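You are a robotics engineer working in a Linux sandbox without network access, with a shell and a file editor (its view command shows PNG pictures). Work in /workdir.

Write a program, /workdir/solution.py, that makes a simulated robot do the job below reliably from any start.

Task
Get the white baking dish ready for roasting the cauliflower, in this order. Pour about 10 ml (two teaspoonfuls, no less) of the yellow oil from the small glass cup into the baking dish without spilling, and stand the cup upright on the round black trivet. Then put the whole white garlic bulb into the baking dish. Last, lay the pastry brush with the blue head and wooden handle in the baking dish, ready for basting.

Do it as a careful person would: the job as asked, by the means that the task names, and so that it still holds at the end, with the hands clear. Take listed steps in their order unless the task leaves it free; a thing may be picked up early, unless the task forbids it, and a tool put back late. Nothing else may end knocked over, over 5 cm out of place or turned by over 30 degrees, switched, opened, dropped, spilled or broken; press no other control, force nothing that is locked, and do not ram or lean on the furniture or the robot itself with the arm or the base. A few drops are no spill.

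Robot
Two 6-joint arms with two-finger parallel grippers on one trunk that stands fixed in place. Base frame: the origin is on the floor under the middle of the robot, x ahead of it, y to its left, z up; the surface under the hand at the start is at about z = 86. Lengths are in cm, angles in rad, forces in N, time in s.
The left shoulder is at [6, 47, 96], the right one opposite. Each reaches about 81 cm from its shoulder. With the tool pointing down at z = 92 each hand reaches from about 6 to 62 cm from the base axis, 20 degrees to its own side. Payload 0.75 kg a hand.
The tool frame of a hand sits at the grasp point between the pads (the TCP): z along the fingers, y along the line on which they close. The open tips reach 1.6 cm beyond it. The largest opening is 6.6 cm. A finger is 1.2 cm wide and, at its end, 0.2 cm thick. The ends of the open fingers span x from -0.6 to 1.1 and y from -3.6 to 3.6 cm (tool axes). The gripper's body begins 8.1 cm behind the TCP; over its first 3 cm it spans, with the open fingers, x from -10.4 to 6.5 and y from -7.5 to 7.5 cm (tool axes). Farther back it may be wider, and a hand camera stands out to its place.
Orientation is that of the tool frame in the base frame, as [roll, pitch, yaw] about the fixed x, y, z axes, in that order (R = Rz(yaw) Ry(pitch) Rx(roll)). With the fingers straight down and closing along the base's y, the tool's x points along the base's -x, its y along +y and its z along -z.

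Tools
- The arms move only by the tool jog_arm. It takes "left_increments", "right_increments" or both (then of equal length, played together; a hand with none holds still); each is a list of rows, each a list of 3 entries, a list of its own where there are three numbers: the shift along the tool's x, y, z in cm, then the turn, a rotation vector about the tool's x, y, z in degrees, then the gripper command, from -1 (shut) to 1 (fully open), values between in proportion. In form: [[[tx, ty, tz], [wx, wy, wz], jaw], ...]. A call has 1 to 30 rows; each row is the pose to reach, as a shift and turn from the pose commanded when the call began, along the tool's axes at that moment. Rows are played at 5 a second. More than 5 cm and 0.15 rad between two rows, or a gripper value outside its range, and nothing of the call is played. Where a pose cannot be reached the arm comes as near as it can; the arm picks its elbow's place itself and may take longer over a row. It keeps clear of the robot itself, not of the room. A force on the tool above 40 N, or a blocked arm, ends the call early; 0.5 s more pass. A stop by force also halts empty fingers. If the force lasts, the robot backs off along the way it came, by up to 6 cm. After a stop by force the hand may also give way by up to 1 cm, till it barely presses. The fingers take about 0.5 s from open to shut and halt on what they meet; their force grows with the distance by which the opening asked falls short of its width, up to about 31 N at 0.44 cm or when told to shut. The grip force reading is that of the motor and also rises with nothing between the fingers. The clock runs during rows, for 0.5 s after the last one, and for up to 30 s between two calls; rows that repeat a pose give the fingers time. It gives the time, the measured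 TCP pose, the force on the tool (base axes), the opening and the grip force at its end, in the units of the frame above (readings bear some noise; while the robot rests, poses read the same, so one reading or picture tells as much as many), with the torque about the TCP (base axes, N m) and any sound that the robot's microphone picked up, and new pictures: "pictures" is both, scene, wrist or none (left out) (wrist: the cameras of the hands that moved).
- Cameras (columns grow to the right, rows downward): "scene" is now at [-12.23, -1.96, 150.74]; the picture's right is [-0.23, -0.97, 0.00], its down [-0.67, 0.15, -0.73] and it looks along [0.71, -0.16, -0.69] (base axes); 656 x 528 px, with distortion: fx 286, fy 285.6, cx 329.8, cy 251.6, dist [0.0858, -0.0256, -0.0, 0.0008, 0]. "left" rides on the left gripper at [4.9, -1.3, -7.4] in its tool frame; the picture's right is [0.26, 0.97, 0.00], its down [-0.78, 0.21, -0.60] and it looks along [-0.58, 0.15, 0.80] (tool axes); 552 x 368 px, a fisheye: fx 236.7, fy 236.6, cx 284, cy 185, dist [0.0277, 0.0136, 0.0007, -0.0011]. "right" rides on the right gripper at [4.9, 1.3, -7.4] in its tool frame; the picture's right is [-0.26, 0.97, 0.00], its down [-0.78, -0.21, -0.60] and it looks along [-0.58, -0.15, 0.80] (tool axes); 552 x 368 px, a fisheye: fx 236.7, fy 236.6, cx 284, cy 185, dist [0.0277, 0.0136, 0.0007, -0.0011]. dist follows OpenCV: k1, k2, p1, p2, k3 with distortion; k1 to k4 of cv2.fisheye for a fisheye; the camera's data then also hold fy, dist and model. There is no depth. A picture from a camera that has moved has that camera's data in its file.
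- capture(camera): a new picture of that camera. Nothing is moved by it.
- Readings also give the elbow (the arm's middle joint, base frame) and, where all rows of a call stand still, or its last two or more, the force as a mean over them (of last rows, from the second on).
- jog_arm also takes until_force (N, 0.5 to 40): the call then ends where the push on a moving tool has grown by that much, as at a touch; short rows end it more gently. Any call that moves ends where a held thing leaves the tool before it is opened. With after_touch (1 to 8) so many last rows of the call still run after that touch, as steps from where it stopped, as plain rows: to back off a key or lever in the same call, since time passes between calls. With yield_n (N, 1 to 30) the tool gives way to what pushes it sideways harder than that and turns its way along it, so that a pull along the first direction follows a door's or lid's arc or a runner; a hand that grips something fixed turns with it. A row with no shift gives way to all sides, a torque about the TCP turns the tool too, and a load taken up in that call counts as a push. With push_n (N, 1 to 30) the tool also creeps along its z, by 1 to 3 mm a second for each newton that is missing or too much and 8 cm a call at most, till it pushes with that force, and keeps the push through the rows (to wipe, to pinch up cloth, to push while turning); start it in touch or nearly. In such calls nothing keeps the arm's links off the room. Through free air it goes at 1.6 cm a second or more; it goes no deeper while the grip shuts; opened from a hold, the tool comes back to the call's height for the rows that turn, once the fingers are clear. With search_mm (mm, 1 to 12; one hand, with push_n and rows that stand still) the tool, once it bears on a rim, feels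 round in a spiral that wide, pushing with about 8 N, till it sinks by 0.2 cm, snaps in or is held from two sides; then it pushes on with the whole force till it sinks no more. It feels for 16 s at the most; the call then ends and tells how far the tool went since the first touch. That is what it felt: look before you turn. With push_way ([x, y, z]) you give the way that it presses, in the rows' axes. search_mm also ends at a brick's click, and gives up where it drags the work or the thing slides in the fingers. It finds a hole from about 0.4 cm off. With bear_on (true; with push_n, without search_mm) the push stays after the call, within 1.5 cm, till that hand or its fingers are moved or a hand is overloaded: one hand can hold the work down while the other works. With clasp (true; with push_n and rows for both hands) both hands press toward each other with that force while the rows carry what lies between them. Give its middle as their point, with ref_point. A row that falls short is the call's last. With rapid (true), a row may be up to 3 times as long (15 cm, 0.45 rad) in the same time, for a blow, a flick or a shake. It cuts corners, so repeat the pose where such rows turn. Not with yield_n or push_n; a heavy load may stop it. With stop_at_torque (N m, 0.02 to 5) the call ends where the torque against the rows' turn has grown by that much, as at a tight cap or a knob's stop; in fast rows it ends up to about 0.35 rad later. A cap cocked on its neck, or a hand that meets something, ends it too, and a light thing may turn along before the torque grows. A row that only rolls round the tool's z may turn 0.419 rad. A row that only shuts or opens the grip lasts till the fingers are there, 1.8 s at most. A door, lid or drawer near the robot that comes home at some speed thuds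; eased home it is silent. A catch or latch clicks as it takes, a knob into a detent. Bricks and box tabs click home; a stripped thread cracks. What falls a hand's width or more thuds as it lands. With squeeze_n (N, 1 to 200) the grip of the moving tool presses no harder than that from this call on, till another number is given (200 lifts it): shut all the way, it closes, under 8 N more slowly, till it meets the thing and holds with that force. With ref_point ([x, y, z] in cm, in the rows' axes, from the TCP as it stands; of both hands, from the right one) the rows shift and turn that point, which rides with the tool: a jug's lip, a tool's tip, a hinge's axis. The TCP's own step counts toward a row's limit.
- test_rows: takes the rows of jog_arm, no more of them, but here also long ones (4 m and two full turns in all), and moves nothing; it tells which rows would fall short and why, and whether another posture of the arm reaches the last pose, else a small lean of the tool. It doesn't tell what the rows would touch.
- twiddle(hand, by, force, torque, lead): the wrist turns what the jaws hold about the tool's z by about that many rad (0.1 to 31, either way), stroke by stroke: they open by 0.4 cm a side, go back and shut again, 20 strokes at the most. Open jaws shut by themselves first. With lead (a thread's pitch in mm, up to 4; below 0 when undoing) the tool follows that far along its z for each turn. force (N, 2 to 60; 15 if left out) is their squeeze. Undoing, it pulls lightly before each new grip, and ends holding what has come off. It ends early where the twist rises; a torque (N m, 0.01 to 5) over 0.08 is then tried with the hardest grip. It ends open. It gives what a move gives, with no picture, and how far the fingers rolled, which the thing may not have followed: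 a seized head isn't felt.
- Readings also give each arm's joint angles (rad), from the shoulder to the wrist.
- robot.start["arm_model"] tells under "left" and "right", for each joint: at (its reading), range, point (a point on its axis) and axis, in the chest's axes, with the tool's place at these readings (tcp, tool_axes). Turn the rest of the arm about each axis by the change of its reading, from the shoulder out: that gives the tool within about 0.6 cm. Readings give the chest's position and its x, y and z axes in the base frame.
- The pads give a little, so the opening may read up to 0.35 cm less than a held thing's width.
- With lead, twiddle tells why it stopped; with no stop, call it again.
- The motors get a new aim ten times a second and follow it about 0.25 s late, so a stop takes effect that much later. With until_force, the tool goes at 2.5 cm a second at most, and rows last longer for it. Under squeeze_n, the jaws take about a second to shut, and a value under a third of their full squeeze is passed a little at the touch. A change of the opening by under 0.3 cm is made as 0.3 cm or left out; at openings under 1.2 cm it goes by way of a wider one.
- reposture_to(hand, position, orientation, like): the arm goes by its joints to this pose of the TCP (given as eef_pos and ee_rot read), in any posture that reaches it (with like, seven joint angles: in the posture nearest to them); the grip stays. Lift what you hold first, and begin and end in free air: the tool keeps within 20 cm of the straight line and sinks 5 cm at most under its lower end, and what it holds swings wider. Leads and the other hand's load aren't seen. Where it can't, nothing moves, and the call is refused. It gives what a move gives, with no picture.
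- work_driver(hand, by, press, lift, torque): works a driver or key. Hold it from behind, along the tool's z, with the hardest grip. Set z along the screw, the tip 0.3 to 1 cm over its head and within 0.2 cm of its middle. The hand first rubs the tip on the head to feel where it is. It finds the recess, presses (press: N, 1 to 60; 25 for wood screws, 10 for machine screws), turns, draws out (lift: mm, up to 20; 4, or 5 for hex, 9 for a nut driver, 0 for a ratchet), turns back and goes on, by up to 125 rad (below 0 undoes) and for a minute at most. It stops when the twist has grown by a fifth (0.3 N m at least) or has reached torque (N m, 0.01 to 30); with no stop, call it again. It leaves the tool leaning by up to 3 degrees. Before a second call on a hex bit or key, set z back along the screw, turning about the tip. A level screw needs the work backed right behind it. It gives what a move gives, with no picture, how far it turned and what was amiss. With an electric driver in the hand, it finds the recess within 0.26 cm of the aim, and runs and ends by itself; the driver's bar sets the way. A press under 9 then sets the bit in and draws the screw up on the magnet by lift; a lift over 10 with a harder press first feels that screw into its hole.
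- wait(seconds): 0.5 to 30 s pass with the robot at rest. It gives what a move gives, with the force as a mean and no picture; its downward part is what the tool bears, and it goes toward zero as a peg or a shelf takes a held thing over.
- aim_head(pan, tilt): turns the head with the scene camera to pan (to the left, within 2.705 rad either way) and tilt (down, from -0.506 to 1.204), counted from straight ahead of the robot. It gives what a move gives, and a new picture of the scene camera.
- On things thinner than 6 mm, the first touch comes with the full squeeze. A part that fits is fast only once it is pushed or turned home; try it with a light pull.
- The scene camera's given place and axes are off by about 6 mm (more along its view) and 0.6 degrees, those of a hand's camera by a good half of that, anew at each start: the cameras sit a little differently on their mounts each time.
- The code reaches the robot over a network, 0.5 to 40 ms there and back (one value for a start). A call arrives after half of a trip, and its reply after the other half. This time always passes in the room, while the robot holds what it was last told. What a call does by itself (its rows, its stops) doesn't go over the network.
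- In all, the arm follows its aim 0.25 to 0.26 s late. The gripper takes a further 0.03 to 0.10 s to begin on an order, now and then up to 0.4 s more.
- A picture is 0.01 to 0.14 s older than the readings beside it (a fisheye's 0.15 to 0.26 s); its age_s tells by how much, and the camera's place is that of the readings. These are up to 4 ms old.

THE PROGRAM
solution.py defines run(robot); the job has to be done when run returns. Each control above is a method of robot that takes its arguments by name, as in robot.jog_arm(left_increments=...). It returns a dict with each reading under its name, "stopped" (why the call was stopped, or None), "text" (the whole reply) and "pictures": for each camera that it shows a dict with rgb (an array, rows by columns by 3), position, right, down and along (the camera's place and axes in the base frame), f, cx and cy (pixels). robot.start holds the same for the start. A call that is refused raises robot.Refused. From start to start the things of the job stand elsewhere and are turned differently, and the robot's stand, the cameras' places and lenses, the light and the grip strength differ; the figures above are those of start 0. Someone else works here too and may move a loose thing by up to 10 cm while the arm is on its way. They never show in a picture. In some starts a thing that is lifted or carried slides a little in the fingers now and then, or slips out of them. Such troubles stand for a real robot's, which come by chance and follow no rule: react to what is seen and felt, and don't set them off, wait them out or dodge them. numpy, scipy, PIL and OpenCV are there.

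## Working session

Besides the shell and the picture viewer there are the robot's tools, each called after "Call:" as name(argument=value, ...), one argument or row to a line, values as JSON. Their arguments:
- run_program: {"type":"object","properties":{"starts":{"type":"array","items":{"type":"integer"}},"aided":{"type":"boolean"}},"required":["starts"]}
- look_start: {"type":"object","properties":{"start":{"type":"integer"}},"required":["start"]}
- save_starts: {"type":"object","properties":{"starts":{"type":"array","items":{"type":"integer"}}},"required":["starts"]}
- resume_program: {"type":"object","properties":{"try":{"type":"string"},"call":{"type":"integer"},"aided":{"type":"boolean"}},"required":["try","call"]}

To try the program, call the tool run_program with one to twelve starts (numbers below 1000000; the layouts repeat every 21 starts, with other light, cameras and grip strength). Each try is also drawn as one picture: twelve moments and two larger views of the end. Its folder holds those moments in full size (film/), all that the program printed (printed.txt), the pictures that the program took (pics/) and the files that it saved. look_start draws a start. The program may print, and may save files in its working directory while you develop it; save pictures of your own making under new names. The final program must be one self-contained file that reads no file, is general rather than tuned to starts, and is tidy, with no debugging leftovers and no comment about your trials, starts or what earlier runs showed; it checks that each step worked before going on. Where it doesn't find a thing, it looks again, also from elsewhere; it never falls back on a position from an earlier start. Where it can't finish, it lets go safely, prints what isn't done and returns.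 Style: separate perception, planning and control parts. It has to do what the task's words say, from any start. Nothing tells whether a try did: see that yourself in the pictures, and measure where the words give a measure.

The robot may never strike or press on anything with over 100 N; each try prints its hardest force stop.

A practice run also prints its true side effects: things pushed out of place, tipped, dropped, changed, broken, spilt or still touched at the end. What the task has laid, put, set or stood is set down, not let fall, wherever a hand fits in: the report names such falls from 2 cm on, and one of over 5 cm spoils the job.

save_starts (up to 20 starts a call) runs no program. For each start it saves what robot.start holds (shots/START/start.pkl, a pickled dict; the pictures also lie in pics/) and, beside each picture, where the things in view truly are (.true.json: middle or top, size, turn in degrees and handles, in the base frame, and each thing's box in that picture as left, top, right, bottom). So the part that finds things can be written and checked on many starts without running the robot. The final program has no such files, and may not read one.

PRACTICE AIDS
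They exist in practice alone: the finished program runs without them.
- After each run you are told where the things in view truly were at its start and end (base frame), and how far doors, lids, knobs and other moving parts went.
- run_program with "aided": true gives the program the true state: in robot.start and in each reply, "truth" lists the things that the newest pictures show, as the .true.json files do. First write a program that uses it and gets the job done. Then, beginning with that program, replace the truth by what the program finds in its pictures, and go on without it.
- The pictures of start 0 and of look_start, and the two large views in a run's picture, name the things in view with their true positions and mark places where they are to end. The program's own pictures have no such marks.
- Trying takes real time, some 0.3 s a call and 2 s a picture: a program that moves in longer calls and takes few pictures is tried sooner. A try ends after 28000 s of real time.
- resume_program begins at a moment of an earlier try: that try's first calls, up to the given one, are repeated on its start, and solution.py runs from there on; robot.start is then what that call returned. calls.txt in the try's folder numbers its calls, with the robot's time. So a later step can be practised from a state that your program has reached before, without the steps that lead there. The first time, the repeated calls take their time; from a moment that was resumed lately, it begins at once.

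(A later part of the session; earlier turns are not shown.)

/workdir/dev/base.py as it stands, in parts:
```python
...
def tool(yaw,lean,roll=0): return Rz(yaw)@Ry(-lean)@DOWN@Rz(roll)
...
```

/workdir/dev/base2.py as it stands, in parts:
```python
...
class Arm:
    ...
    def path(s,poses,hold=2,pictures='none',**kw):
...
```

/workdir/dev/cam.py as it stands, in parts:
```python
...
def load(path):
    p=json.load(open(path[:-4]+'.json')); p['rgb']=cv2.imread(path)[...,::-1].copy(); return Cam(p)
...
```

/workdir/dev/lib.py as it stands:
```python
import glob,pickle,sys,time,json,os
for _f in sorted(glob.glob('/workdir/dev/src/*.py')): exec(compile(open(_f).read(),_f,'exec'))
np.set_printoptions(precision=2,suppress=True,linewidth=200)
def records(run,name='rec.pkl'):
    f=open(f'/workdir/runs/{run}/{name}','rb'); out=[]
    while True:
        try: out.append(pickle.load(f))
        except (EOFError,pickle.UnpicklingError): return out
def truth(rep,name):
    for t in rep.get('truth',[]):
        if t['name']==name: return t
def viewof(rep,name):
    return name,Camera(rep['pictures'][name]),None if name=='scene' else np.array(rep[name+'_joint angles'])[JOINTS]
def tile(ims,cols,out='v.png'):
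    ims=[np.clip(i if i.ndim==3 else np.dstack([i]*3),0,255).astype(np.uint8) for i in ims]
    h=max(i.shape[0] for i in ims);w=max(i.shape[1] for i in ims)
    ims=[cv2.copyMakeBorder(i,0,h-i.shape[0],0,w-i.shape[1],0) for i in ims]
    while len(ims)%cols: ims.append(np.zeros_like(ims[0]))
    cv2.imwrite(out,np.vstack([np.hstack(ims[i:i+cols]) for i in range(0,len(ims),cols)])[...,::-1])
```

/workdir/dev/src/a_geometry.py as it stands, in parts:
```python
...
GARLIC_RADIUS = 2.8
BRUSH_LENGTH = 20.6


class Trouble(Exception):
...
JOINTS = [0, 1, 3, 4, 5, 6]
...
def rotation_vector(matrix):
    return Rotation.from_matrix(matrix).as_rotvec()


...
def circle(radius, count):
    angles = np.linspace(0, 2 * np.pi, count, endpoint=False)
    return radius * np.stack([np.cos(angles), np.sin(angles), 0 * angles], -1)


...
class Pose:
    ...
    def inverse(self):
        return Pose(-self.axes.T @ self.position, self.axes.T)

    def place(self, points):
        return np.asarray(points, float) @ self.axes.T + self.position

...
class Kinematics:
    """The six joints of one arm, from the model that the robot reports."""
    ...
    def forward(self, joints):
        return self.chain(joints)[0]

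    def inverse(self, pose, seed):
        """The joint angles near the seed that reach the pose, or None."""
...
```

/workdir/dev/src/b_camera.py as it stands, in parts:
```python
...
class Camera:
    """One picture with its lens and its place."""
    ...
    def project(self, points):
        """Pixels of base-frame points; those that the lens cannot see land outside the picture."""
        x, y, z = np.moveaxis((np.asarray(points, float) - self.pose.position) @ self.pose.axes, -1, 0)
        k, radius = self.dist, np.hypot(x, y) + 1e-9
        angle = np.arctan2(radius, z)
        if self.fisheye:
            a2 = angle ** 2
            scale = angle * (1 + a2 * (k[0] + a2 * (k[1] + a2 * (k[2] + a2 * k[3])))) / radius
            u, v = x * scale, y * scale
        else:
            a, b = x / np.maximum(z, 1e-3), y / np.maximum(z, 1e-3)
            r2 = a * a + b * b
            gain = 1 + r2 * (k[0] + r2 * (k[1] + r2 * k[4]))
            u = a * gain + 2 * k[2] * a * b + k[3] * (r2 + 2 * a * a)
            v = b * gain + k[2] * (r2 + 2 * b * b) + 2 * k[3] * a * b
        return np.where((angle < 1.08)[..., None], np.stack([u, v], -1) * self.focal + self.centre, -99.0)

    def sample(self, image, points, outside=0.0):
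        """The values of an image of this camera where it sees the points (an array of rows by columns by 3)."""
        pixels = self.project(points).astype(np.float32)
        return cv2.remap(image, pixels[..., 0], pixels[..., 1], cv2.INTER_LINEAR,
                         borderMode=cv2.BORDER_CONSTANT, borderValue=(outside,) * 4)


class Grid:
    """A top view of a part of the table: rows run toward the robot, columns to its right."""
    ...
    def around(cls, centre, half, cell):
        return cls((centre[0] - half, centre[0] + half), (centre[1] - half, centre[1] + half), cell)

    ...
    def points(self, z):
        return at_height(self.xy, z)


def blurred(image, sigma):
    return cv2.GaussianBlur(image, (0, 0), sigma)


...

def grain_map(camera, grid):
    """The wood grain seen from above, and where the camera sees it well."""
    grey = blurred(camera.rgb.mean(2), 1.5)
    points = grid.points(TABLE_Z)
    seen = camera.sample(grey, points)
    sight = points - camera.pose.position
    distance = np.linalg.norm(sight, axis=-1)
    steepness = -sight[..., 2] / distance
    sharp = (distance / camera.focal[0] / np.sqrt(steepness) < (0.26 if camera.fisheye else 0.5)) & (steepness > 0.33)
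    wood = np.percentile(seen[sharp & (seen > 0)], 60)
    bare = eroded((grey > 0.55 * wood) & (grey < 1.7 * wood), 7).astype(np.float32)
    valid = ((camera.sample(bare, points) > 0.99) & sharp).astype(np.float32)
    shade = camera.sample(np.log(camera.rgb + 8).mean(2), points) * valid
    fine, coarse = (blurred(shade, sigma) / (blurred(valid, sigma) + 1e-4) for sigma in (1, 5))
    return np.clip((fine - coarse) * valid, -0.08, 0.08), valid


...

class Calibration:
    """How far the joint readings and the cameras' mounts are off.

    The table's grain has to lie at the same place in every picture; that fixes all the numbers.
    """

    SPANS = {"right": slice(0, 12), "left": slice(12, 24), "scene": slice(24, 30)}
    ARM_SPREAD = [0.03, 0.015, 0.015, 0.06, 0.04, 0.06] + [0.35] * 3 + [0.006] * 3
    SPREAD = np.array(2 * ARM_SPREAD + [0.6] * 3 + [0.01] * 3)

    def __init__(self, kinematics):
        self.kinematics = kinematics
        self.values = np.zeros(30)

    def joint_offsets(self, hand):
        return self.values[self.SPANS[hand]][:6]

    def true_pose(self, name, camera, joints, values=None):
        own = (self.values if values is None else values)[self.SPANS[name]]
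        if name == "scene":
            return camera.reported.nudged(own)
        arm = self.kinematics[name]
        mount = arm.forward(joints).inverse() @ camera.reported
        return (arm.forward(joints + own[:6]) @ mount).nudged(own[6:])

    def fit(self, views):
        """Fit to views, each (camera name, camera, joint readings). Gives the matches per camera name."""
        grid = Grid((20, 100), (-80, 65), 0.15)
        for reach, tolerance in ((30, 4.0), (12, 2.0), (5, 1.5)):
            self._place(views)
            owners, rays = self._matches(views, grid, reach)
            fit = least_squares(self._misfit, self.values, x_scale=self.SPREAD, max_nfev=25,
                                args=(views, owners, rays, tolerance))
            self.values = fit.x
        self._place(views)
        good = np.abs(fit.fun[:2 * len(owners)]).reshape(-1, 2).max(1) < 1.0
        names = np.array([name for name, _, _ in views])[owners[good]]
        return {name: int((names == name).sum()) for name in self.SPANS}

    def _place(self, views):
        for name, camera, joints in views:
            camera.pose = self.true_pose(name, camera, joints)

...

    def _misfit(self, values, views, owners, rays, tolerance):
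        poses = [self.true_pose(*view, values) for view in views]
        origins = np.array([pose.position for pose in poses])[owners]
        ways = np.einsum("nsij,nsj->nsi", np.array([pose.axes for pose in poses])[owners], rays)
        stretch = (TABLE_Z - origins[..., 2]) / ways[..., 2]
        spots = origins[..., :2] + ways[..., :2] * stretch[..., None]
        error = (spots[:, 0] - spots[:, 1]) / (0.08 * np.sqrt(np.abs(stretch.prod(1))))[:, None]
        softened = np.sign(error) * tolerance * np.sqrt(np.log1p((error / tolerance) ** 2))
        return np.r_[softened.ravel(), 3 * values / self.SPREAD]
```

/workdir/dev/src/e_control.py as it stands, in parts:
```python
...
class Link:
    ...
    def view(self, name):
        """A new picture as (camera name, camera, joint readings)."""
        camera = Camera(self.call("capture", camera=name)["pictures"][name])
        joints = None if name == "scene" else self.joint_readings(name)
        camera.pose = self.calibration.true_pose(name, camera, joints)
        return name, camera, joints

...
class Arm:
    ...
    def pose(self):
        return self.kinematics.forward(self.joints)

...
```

```bash
cd /workdir/dev; cat >> lib.py <<'E'
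def survey(run):
    """calibrated views of a run: list of (tag,name,camera,truths,call)"""
    R=records(run); st=R[0][4]; K={h:Kinematics(st,h) for h in ('right','left')}; cal=Calibration(K)
    caps=[(n,tag,kw['camera'],rep) for n,name,tag,kw,rep in R if name=='capture']
    f=f'/workdir/runs/{run}/cal.npy'
    if os.path.exists(f): cal.values=np.load(f)
    else:
        print(run,cal.fit([viewof(rep,c) for n,tag,c,rep in caps if tag=='cal'])); np.save(f,cal.values)
    out=[];T={}
    for n,tag,c,rep in caps:
        v=viewof(rep,c); v[1].pose=cal.true_pose(*v); T={**T,**{t['name']:t for t in rep.get('truth',[])}}
        if c!='scene': v[1].tool=K[c].forward(v[2]+cal.joint_offsets(c))
        out.append((tag,c,v[1],T,n))
    return out
def runs(pat): return sorted((os.path.basename(d) for d in glob.glob('/workdir/runs/'+pat)),key=lambda r:(r[:3],int(r.split('start')[1])))
E
cat > t.py <<'E'
from lib import *
ims=[]
for run in runs('014_*'):
    V=survey(run); v=np.load(f'../runs/{run}/cal.npy')
    print(run,np.degrees(v[:6]).round(1),v[6:9],np.degrees(v[12:18]).round(1),v[18:21])
    c=np.array(V[-1][3]['glass oil cup']['centre']); row=[]
    for tag,n,cam,T,_ in [V[0],V[7],V[11],V[14],V[15],V[16]]:
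        g=Grid.around(c,8,0.08); im=cam.sample(cam.rgb,g.points(90.3)); 
        for a in range(0,360,20): cv2.circle(im,(int(100+48.4*np.cos(np.radians(a))),int(100+48.4*np.sin(np.radians(a)))),1,(255,0,0),-1)
        ims.append(im*1.3)
tile([ims[r*6+k] for k in range(6) for r in range(10)],10)
E
python t.py
```

```text
Traceback (most recent call last):
  File "/workdir/dev/t.py", line 4, in <module>
    V=survey(run); v=np.load(f'../runs/{run}/cal.npy')
  File "/workdir/dev/lib.py", line 27, in survey
    print(run,cal.fit([viewof(rep,c) for n,tag,c,rep in caps if tag=='cal'])); np.save(f,cal.values)
                       ~~~~~~^^^^^^^
  File "/workdir/dev/lib.py", line 13, in viewof
    return name,Camera(rep['pictures'][name]),None if name=='scene' else np.array(rep[name+'_joint angles'])[JOINTS]
                                                                                  ~~~^^^^^^^^^^^^^^^^^^^^^^
KeyError: 'left_joint angles'
```

View /workdir/dev/v.png

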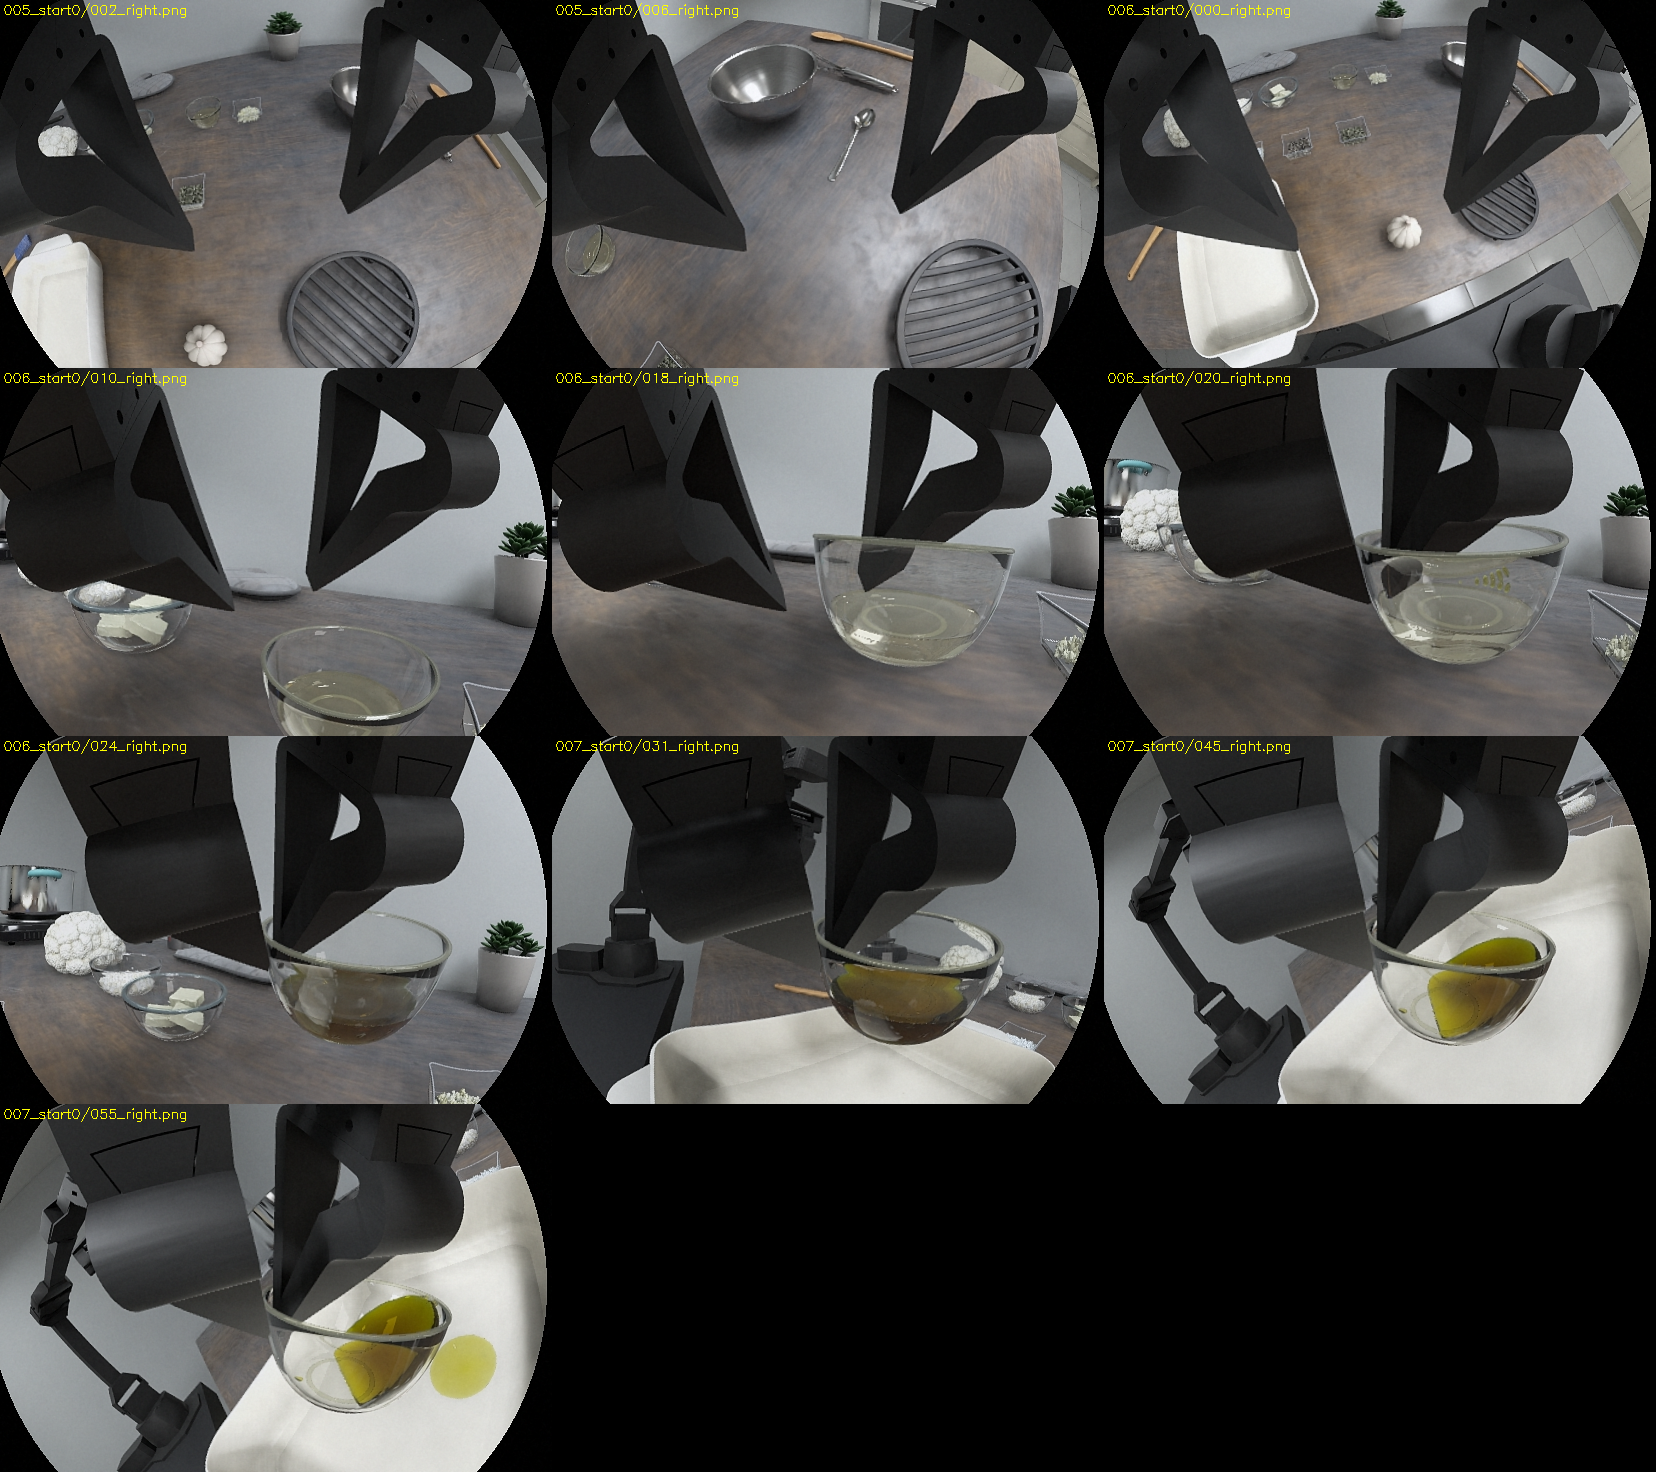

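```bash
cd /workdir/dev; python - <<'E'
s=open('lib.py').read()
s=s.replace("""    caps=[(n,tag,kw['camera'],rep) for n,name,tag,kw,rep in R if name=='capture']""","""    caps=[];last={}
    for n,name,tag,kw,rep in R:
        last={**last,**rep}
        if name=='capture': caps.append((n,tag,kw['camera'],last))""")
open('lib.py','w').write(s)
E
rm v.png; python t.py; python - <<'E'
from lib import *
R=records('014_start0'); st=R[0][4]; K=Kinematics(st,'right'); M=K.forward(np.array(st['right_joint angles'])[JOINTS]).inverse()@Camera(st['pictures']['right']).reported
last={}
for n,name,tag,kw,rep in R:
    t=last.get('time_s'); last={**last,**rep}
    if name=='capture' and kw['camera']=='right':
        e=(K.forward(np.array(last['right_joint angles'])[JOINTS])@M).inverse()@Camera(rep['pictures']['right']).reported
        print(n,tag,list(rep) if n<20 else '',e.position,np.degrees(rotation_vector(e.axes)))
E
```

```text
014_start0 {'right': 1128, 'left': 821, 'scene': 409}
014_start0 [-1.6  0.1  0.2  5.2  0.   2.2] [0.17 0.23 0.2 ] [ 0.2  0.3 -0.4 -0.7  1.2  1.9] [-0.12  0.18  0.18]
014_start1 {'right': 701, 'left': 1138, 'scene': 291}
014_start1 [-0.   0.2 -0.1 -0.1  0.3 -4.2] [-0.02  0.27  0.53] [ 1.1 -0.   0.1 -2.1 -1.5  1. ] [0.02 0.12 0.57]
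014_start3 {'right': 483, 'left': 1036, 'scene': 415}
014_start3 [-0.2  0.2  0.   1.6 -0.9  2. ] [ 0.39  0.06 -0.24] [-0.3 -0.3  0.3 -0.1 -0.3 -2.6] [0.03 0.3  0.27]
014_start4 {'right': 1550, 'left': 614, 'scene': 616}
014_start4 [-0.1  0.4 -0.1 -2.4  2.4  1.5] [-0.22  0.25 -0.64] [-0.1 -0.2  0.2  2.8 -1.5  0.4] [-0.22 -0.09 -0.1 ]
014_start5 {'right': 493, 'left': 883, 'scene': 232}
014_start5 [ 0.7  0.6 -0.4 -2.1  1.4 -0.1] [-0.04  0.25 -0.29] [ 1.1 -0.3  0.4 -2.  -1.6  1.1] [ 0.16 -0.17  0.24]
014_start7 {'right': 1054, 'left': 1971, 'scene': 593}
014_start7 [ 1.   0.3 -0.2 -1.  -1.6 -0.2] [ 0.34  0.22 -0.13] [-0.5  0.1  0.1 -0.1  2.2 -4.8] [0.24 0.12 0.25]
014_start8 {'right': 553, 'left': 1748, 'scene': 603}
014_start8 [ 0.1 -0.   0.2 -0.3 -2.4  1.7] [0.3  0.02 0.43] [-0.8 -0.2 -0.2  2.1 -1.7 -2.9] [ 0.06 -0.11  0.53]
014_start9 {'right': 1067, 'left': 1443, 'scene': 674}
014_start9 [-1.  -0.3  0.7 -0.2 -0.7 -2.1] [0.03 0.38 0.64] [ 0.6 -0.3 -0.   0.9 -4.2 -2.3] [ 0.2  -0.18  0.91]
014_start10 {'right': 731, 'left': 1708, 'scene': 511}
014_start10 [ 0.3  0.5 -0.3 -0.5 -0.4 -0. ] [ 0.33  0.02 -0.8 ] [-0.6  0.1 -0.3  0.9  0.3 -2.5] [ 0.42 -0.21  0.21]
014_start11 {'right': 1577, 'left': 380, 'scene': 253}
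014_start11 [-0.1 -0.2  0.6  0.3  0.8  0.4] [ 0.09  0.38 -0.3 ] [ 0.1 -0.9  1.5  0.5 -0.4 -1.1] [ 0.46  0.01 -0.27]
19 cal ['stopped', 'text', 'taken', 'truth', 'pictures'] [0.02 0.01 0.05] [ 0.15 -0.05 -0.03]
21 cal  [-0.01 -0.    0.07] [ 0.06 -0.   -0.06]
23 cal  [-0.03  0.02  0.08] [ 0.02 -0.03 -0.03]
25 cal  [ 0.03  0.02 -0.02] [ 0.05 -0.02 -0.06]
27 cal  [0.   0.05 0.03] [-0.04 -0.09 -0.06]
29 cal  [-0.04  0.05  0.03] [ 0.02 -0.08 -0.05]
31 cal  [0.   0.05 0.01] [ 0.02 -0.06 -0.01]
33 cal  [0.01 0.04 0.03] [ 0.01 -0.01 -0.04]
35 cup_near  [ 0.   -0.01  0.04] [ 0.1  -0.01  0.  ]
38 cup_pre  [0.04 0.06 0.06] [ 0.09  0.05 -0.08]
45 trivet  [-0.01  0.01  0.01] [ 0.04  0.   -0.06]
48 garlic_hi  [0.03 0.01 0.04] [ 0.11  0.03 -0.09]
51 garlic_lo  [0.01 0.07 0.01] [ 0.01 -0.01 -0.03]
54 dish  [-0.01  0.11  0.03] [-0.06 -0.01 -0.05]
```

View /workdir/dev/v.png

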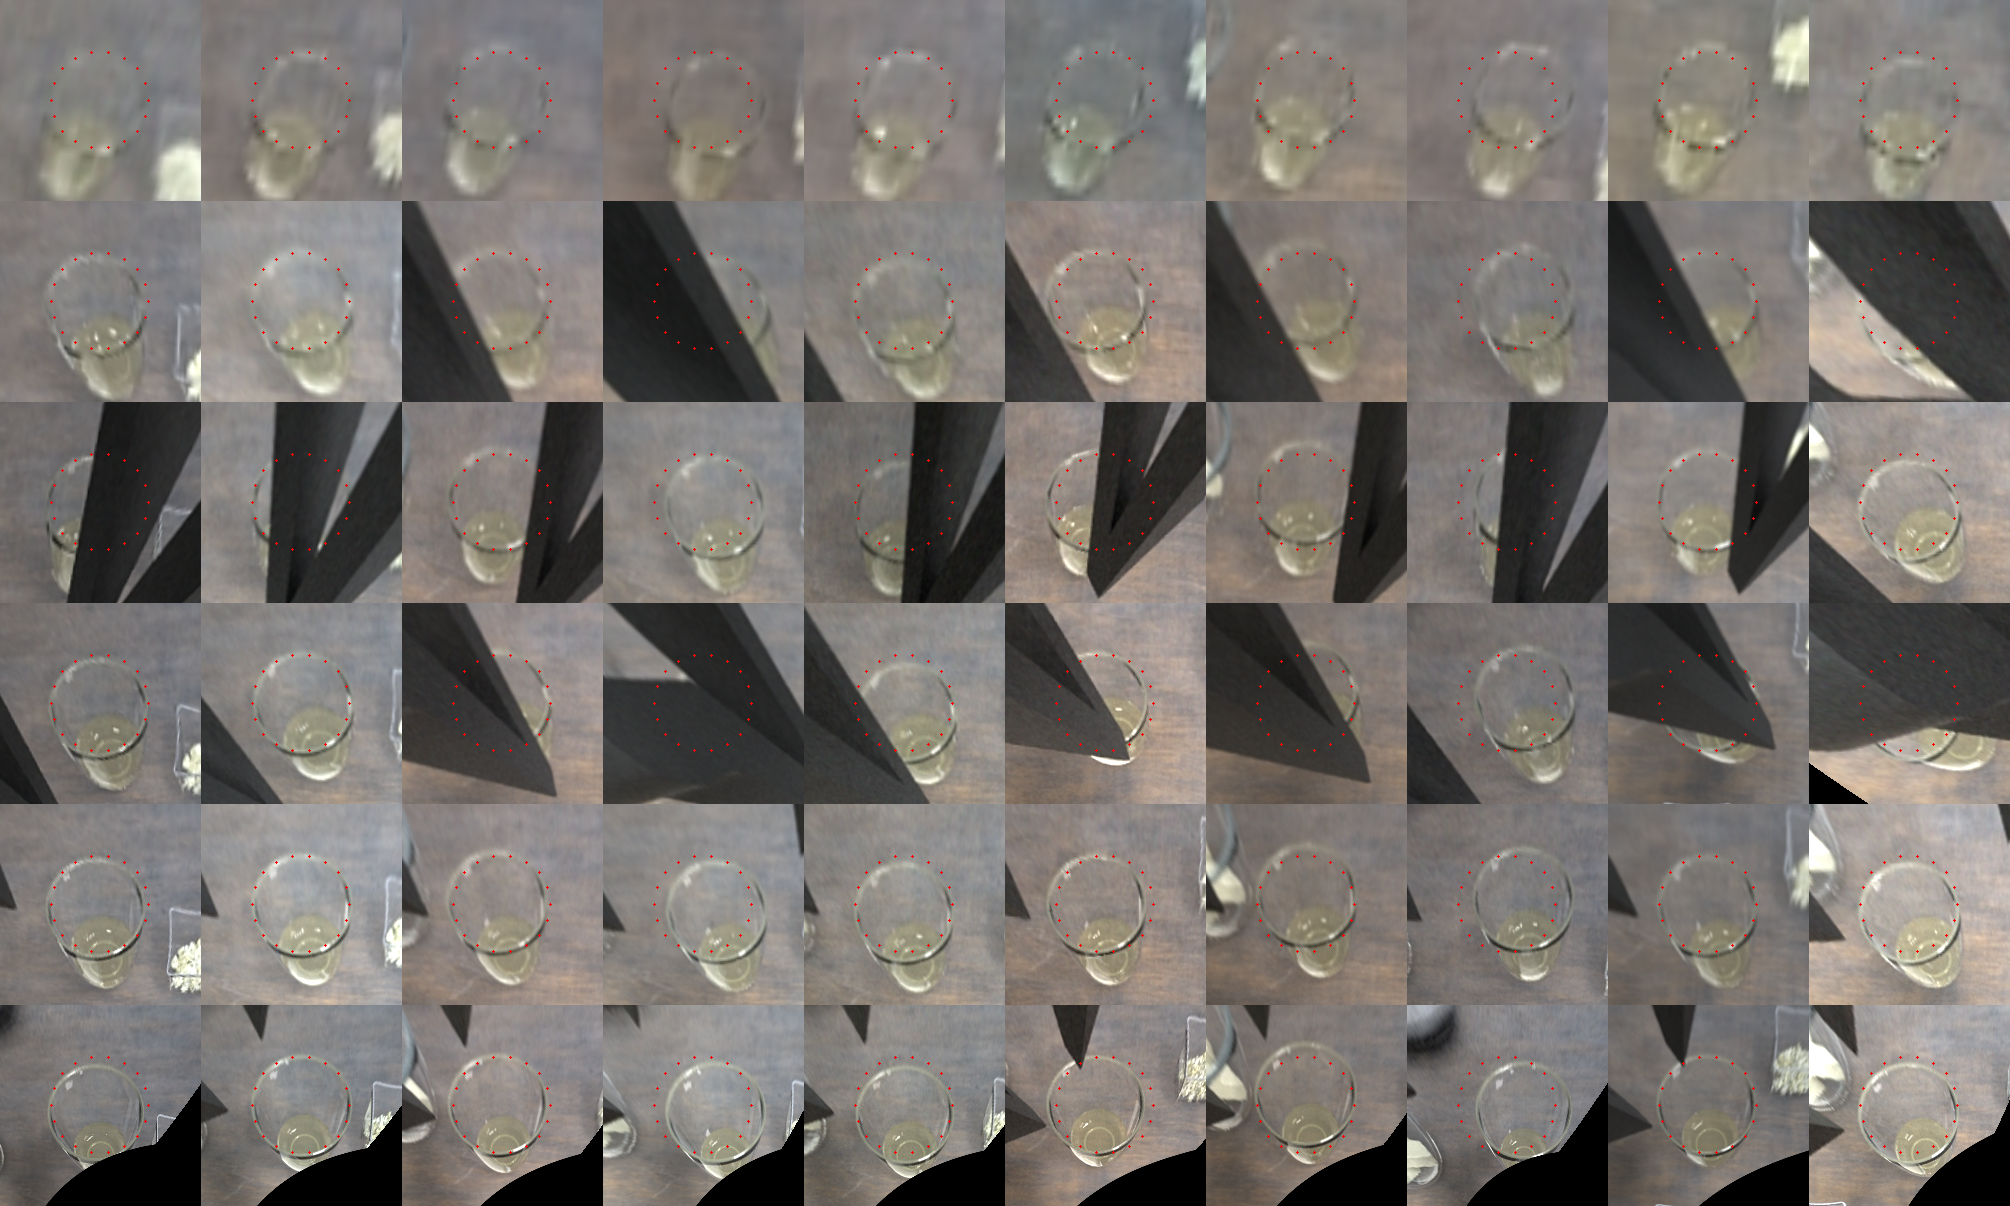

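```bash
cd /workdir/dev; cat > t.py <<'E'
from lib import *
ims=[]
for run in runs('014_*')[:5]:
    V=survey(run)
    for h in ('right','left'):
        C=[v[2] for v in V if v[0]=='cal' and v[1]==h]
        g=np.array([c.rgb.mean(2)/np.percentile(c.rgb.mean(2),70) for c in C]); m=np.median(g,0)
        im=cv2.resize(np.dstack([m*200]*3)[90:210,170:400],None,fx=2,fy=2,interpolation=cv2.INTER_CUBIC)
        c=C[0]
        for x in (-.6,.6):
            for y in (-3.3,3.3,-3.5,3.5):
                u=(c.project(c.tool.place([x,y,1.6]))-[170,90]+.5)*2-.5; cv2.circle(im,tuple(np.round(u).astype(int).tolist()),1,(255,0,0) if x>0 else (0,255,0),-1)
        ims.append(im)
tile(ims,4)
E
python t.py
```

```text
(no output)
```

View /workdir/dev/v.png

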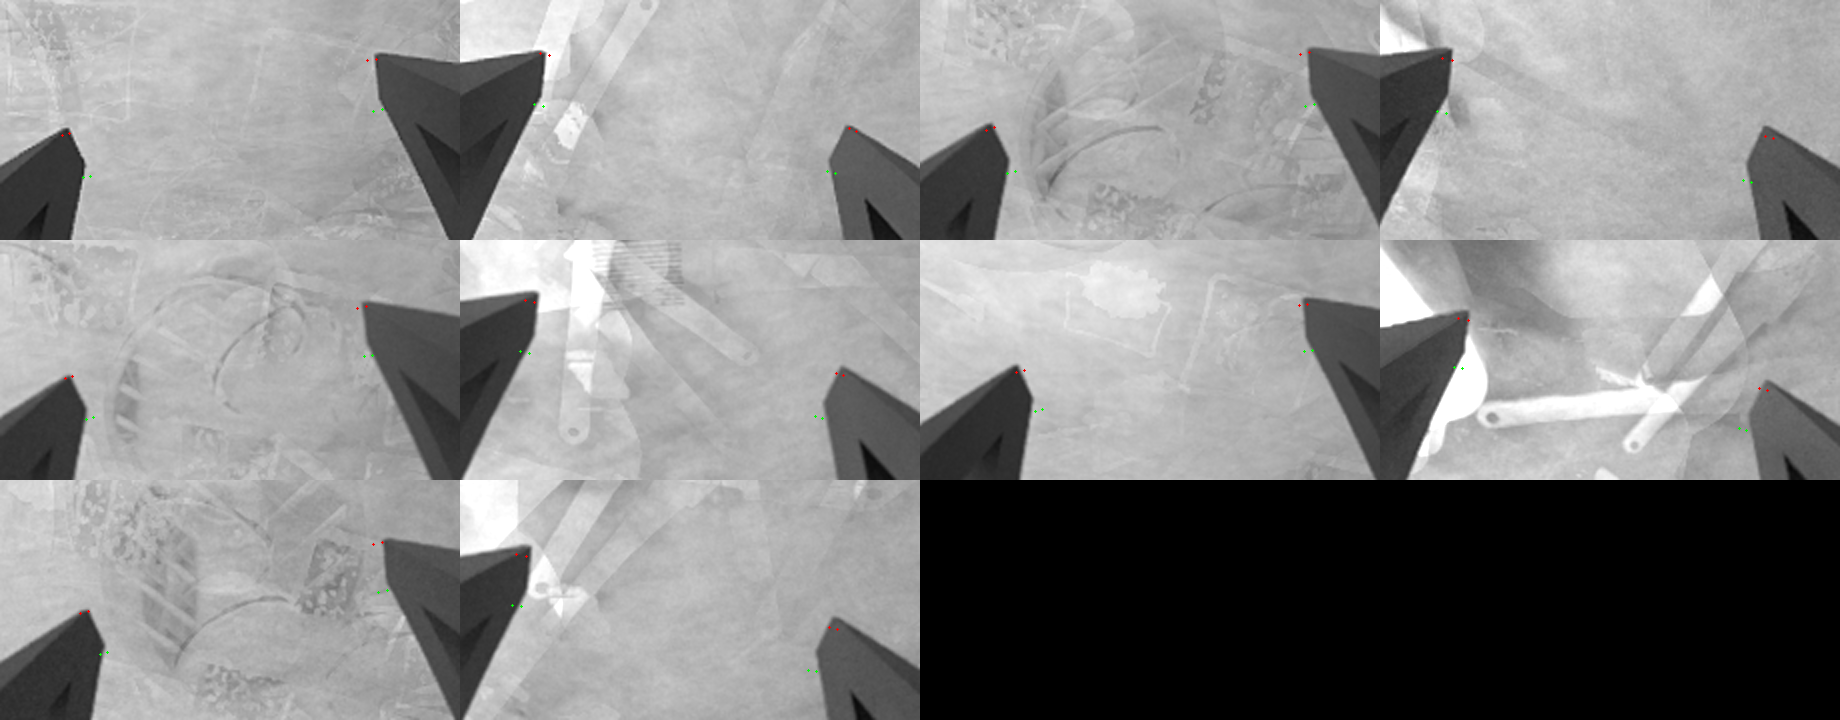

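```bash
cd /workdir/dev; cat > t.py <<'E'
from lib import *
def tips(cameras,tool,corner=(0.6,3.4,1.6)):
    shade=np.median([c.rgb.mean(2)/np.percentile(c.rgb.mean(2),70) for c in cameras],0).astype(np.float32)
    out=[]
    for s in (1,-1):
        p=np.array(corner)*[1,s,1]
        a,b=cameras[0].project(tool.place([p,p+[.3,-.1*s,.3]])); way=(b-a)/np.linalg.norm(b-a)
        patch=cv2.resize(cv2.getRectSubPix(shade,(40,40),tuple(a.tolist())),None,fx=4,fy=4,interpolation=cv2.INTER_CUBIC)
        dark=np.percentile(patch,5); dark=patch<dark+0.5*min(np.percentile(patch,70)-dark,0.6)
        n,lab,st,_=cv2.connectedComponentsWithStats(dark.astype(np.uint8)); cells=np.argwhere(lab==1+st[1:,4].argmax())[:,::-1]
        r=cells@way; out.append(a+(cells[r>r.max()-2].mean(0)-79.5)/4)
    return np.array(out)
def solve(c,tool,t):
    f=least_squares(lambda p:(c.project(tool.place([p,p*[1,-1,1]]))-t).ravel(),[.6,3.4,1.6]); return f.x,np.abs(f.fun).max()
A=[]
for run in runs('014_*'):
    V=survey(run)
    for h in ('right','left'):
        C=[v[2] for v in V if v[0]=='cal' and v[1]==h]; x,e=solve(C[0],C[0].tool,tips(C,C[0].tool)); A.append(x); print(h,x,round(e,1),end=' | ')
    print()
A=np.array(A); print(A[::2].mean(0),A[1::2].mean(0),A.std(0))
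B=[]
for s in range(40):
    st=pickle.load(open(f'../shots/{s}/start.pkl','rb'))
    for h in ('right','left'):
        _,c,q=viewof(st,h); tool=Kinematics(st,h).forward(q); x,e=solve(c,tool,tips([c],tool)); B.append(np.r_[x,e])
B=np.array(B); B=B[B[:,3]<4]; print(len(B),np.median(B,0),B.mean(0),B.std(0))
E
python t.py
```

```text
right [0.42 3.68 2.27] 0.3 | left [0.35 3.6  2.26] 0.3 | 
right [0.42 3.67 2.22] 0.3 | left [0.55 3.52 2.22] 0.1 | 
right [0.6  3.48 1.76] 0.9 | left [0.92 3.21 1.28] 0.0 | 
right [0.76 3.45 1.57] 0.0 | left [0.9  3.31 1.42] 0.3 | 
right [0.2  3.81 2.56] 0.4 | left [0.94 3.2  1.37] 0.6 | 
right [0.33 3.66 2.24] 0.2 | left [0.55 3.48 1.96] 0.4 | 
right [0.21 3.79 2.52] 0.8 | left [1.25 2.95 0.82] 0.5 | 
right [-0.01  4.04  3.15] 0.6 | left [1.32 2.92 0.78] 0.3 | 
right [0.35 3.66 2.18] 0.4 | left [0.55 3.5  2.05] 0.4 | 
right [0.67 3.47 1.79] 0.0 | left [1.01 3.11 0.86] 0.1 | 
[0.4  3.67 2.23] [0.83 3.28 1.5 ] [0.35 0.28 0.62]
61 [0.78 3.48 1.77 0.35] [0.61 3.62 2.31 0.46] [0.86 0.71 1.93 0.48]
```

```bash
cd /workdir/dev; python - <<'E'
p='src/b_camera.py'; s=open(p).read()
s=s.replace('''class Calibration:
    """How far the joint readings and the cameras' mounts are off.

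    The table's grain has to lie at the same place in every picture; that fixes all the numbers.
    """
''','''def finger_corners(cameras, tool):
    """Pixels of the open fingers' two corners, from pictures of one hand camera; tool belongs to the first."""
    greys = [camera.rgb.mean(2) for camera in cameras]
    shade = np.median([grey / np.percentile(grey, 70) for grey in greys], 0).astype(np.float32)
    pixels = []
    for corner in FINGER_CORNERS:
        guess, beyond = cameras[0].project(tool.place([corner, corner + [0.3, -0.1 * np.sign(corner[1]), 0.3]]))
        patch = cv2.resize(cv2.getRectSubPix(shade, (50, 50), guess.tolist()), None, fx=4, fy=4,
                           interpolation=cv2.INTER_CUBIC)
        black = np.percentile(patch, 3)
        finger = largest_blob(patch < black + 0.5 * min(np.percentile(patch, 75) - black, 0.6))
        cells = np.argwhere(finger)[:, ::-1]
        outward = cells @ (beyond - guess) / np.linalg.norm(beyond - guess)
        pixels.append(guess + (cells[outward > outward.max() - 2].mean(0) - 99.5) / 4)
    return np.array(pixels)


class Calibration:
    """How far the joint readings and the cameras' mounts are off.

    The table's grain has to lie at the same place in every picture, and each hand camera has to see
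    its fingertips where they are; that fixes all the numbers.
    """
''')
s=s.replace('''def grain_map(''','''def largest_blob(mask):
    count, labels, stats, _ = cv2.connectedComponentsWithStats(mask.astype(np.uint8))
    return labels == 1 + stats[1:, cv2.CC_STAT_AREA].argmax() if count > 1 else labels > 0


def grain_map(''')
s=s.replace('''        grid = Grid((20, 100), (-80, 65), 0.15)
''','''        grid, corners = Grid((20, 100), (-80, 65), 0.15), {}
        self._place(views)
        for hand in self.kinematics:
            first = next(index for index, view in enumerate(views) if view[0] == hand)
            tool = self.kinematics[hand].forward(views[first][2] + self.joint_offsets(hand))
            corners[first] = finger_corners([camera for name, camera, _ in views if name == hand], tool)
''')
s=s.replace('''            self._place(views)
            owners, rays''','''            owners, rays''')
s=s.replace('''args=(views, owners, rays, tolerance))
            self.values = fit.x
        self._place(views)
''','''args=(views, owners, rays, corners, tolerance))
            self.values = fit.x
            self._place(views)
''')
s=s.replace("def _misfit(self, values, views, owners, rays, tolerance):","def _misfit(self, values, views, owners, rays, corners, tolerance):")
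s=s.replace('''        softened = np.sign(error) * tolerance * np.sqrt(np.log1p((error / tolerance) ** 2))
        return np.r_[softened.ravel(), 3 * values / self.SPREAD]
''','''        misfits = [softened(error, tolerance).ravel()]
        for index, pixels in corners.items():
            hand, camera, joints = views[index]
            tool = self.kinematics[hand].forward(joints + values[self.SPANS[hand]][:6])
            seen = camera.pixels(poses[index].inverse().place(tool.place(FINGER_CORNERS)))
            misfits.append(8 * softened(seen - pixels, 4.0).ravel())
        return np.concatenate(misfits + [3 * values / self.SPREAD])
''')
s=s.replace('''        """Pixels of base-frame points; those that the lens cannot see land outside the picture."""
        x, y, z = np.moveaxis((np.asarray(points, float) - self.pose.position) @ self.pose.axes, -1, 0)
''','''        """Pixels of base-frame points."""
        return self.pixels(self.pose.inverse().place(points))

    def pixels(self, points):
        """Pixels of points in the camera's own frame; those that the lens cannot see land outside the picture."""
        x, y, z = np.moveaxis(points, -1, 0)
''')
s=s.replace('''def blurred(''','''def softened(error, scale):
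    """An error whose square grows only slowly beyond the scale."""
    return np.sign(error) * scale * np.sqrt(np.log1p((error / scale) ** 2))


def blurred(''')
open(p,'w').write(s)
p='src/a_geometry.py'; s=open(p).read()
s=s.replace("BRUSH_LENGTH = 20.6\n","BRUSH_LENGTH = 20.6\nFINGER_CORNERS = np.array([[0.8, 3.42, 1.6], [0.8, -3.42, 1.6]])  # of the open fingertips, in the tool frame\n")
open(p,'w').write(s)
E
rm ../runs/014*/cal.npy; cat > t.py <<'E'
from lib import *
ims=[]
for run in runs('014_*'):
    V=survey(run); v=np.load(f'../runs/{run}/cal.npy')
    print('   ',np.degrees(v[:6]).round(1),v[6:9],np.degrees(v[12:18]).round(1),v[18:21])
    c=np.array(V[-1][3]['glass oil cup']['centre']); row=[]
    for tag,n,cam,T,_ in [V[0],V[15],V[16]]:
        g=Grid.around(c,8,0.08); im=cam.sample(cam.rgb,g.points(90.3)); 
        for a in range(0,360,20): cv2.circle(im,(int(100+48.4*np.cos(np.radians(a))),int(100+48.4*np.sin(np.radians(a)))),1,(255,0,0),-1)
        ims.append(im*1.3)
tile([ims[r*3+k] for k in range(3) for r in range(10)],10)
E
python t.py
```

```text
014_start0 {'right': 1014, 'left': 813, 'scene': 405}
    [-1.6 -0.   0.3  5.2  0.   2.5] [0.03 0.16 0.21] [ 0.1  0.6 -0.8 -0.7  1.5  1.7] [ 0.04  0.06 -0.02]
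014_start1 {'right': 639, 'left': 908, 'scene': 275}
    [ 0.   0.2 -0.1 -0.1  0.3 -4. ] [-0.15  0.18  0.52] [ 1.   0.5 -0.4 -2.1 -1.1  0.8] [0.1  0.18 0.34]
014_start3 {'right': 433, 'left': 977, 'scene': 390}
    [-0.3  0.1  0.1  1.6 -0.9  1.5] [ 0.36 -0.06 -0.24] [-0.3  0.  -0.1 -0.2 -0.1 -2.7] [-0.03  0.29  0.12]
014_start4 {'right': 1511, 'left': 596, 'scene': 601}
    [-0.1  0.3 -0.1 -2.3  2.4  1.6] [-0.23  0.2  -0.61] [-0.2  0.  -0.   2.8 -1.4  0.5] [-0.25 -0.08 -0.18]
014_start5 {'right': 371, 'left': 726, 'scene': 215}
    [ 0.8  0.5 -0.3 -2.1  1.4 -0.3] [-0.19  0.1  -0.25] [ 1.   0.3 -0.2 -2.1 -1.2  1.2] [ 0.13 -0.13  0.02]
014_start7 {'right': 787, 'left': 1767, 'scene': 592}
    [ 1.   0.3 -0.1 -1.  -1.4 -0.2] [ 0.18  0.07 -0.15] [-0.5  0.2 -0.1 -0.2  2.3 -5.2] [0.27 0.06 0.16]
014_start8 {'right': 578, 'left': 1555, 'scene': 511}
    [ 0.1 -0.1  0.3 -0.3 -2.4  1.2] [ 0.13 -0.11  0.42] [-0.8  0.3 -0.7  2.1 -1.3 -2.8] [-0.04 -0.03  0.34]
014_start9 {'right': 832, 'left': 1276, 'scene': 558}
    [-1.  -0.4  0.7 -0.2 -0.6 -2.5] [-0.18  0.25  0.64] [ 0.5  0.3 -0.6  0.9 -3.8 -2.6] [ 0.06 -0.04  0.7 ]
014_start10 {'right': 644, 'left': 1599, 'scene': 509}
    [ 0.4  0.3 -0.2 -0.5 -0.4 -0.2] [ 0.18 -0.13 -0.77] [-0.6  0.4 -0.6  0.9  0.5 -2.9] [ 0.43 -0.22  0.09]
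014_start11 {'right': 1527, 'left': 313, 'scene': 234}
    [-0.1 -0.2  0.6  0.3  0.9  0.4] [ 0.06  0.34 -0.31] [-0.  -0.5  1.1  0.4 -0.2 -1.4] [ 0.4  -0.19 -0.43]
```

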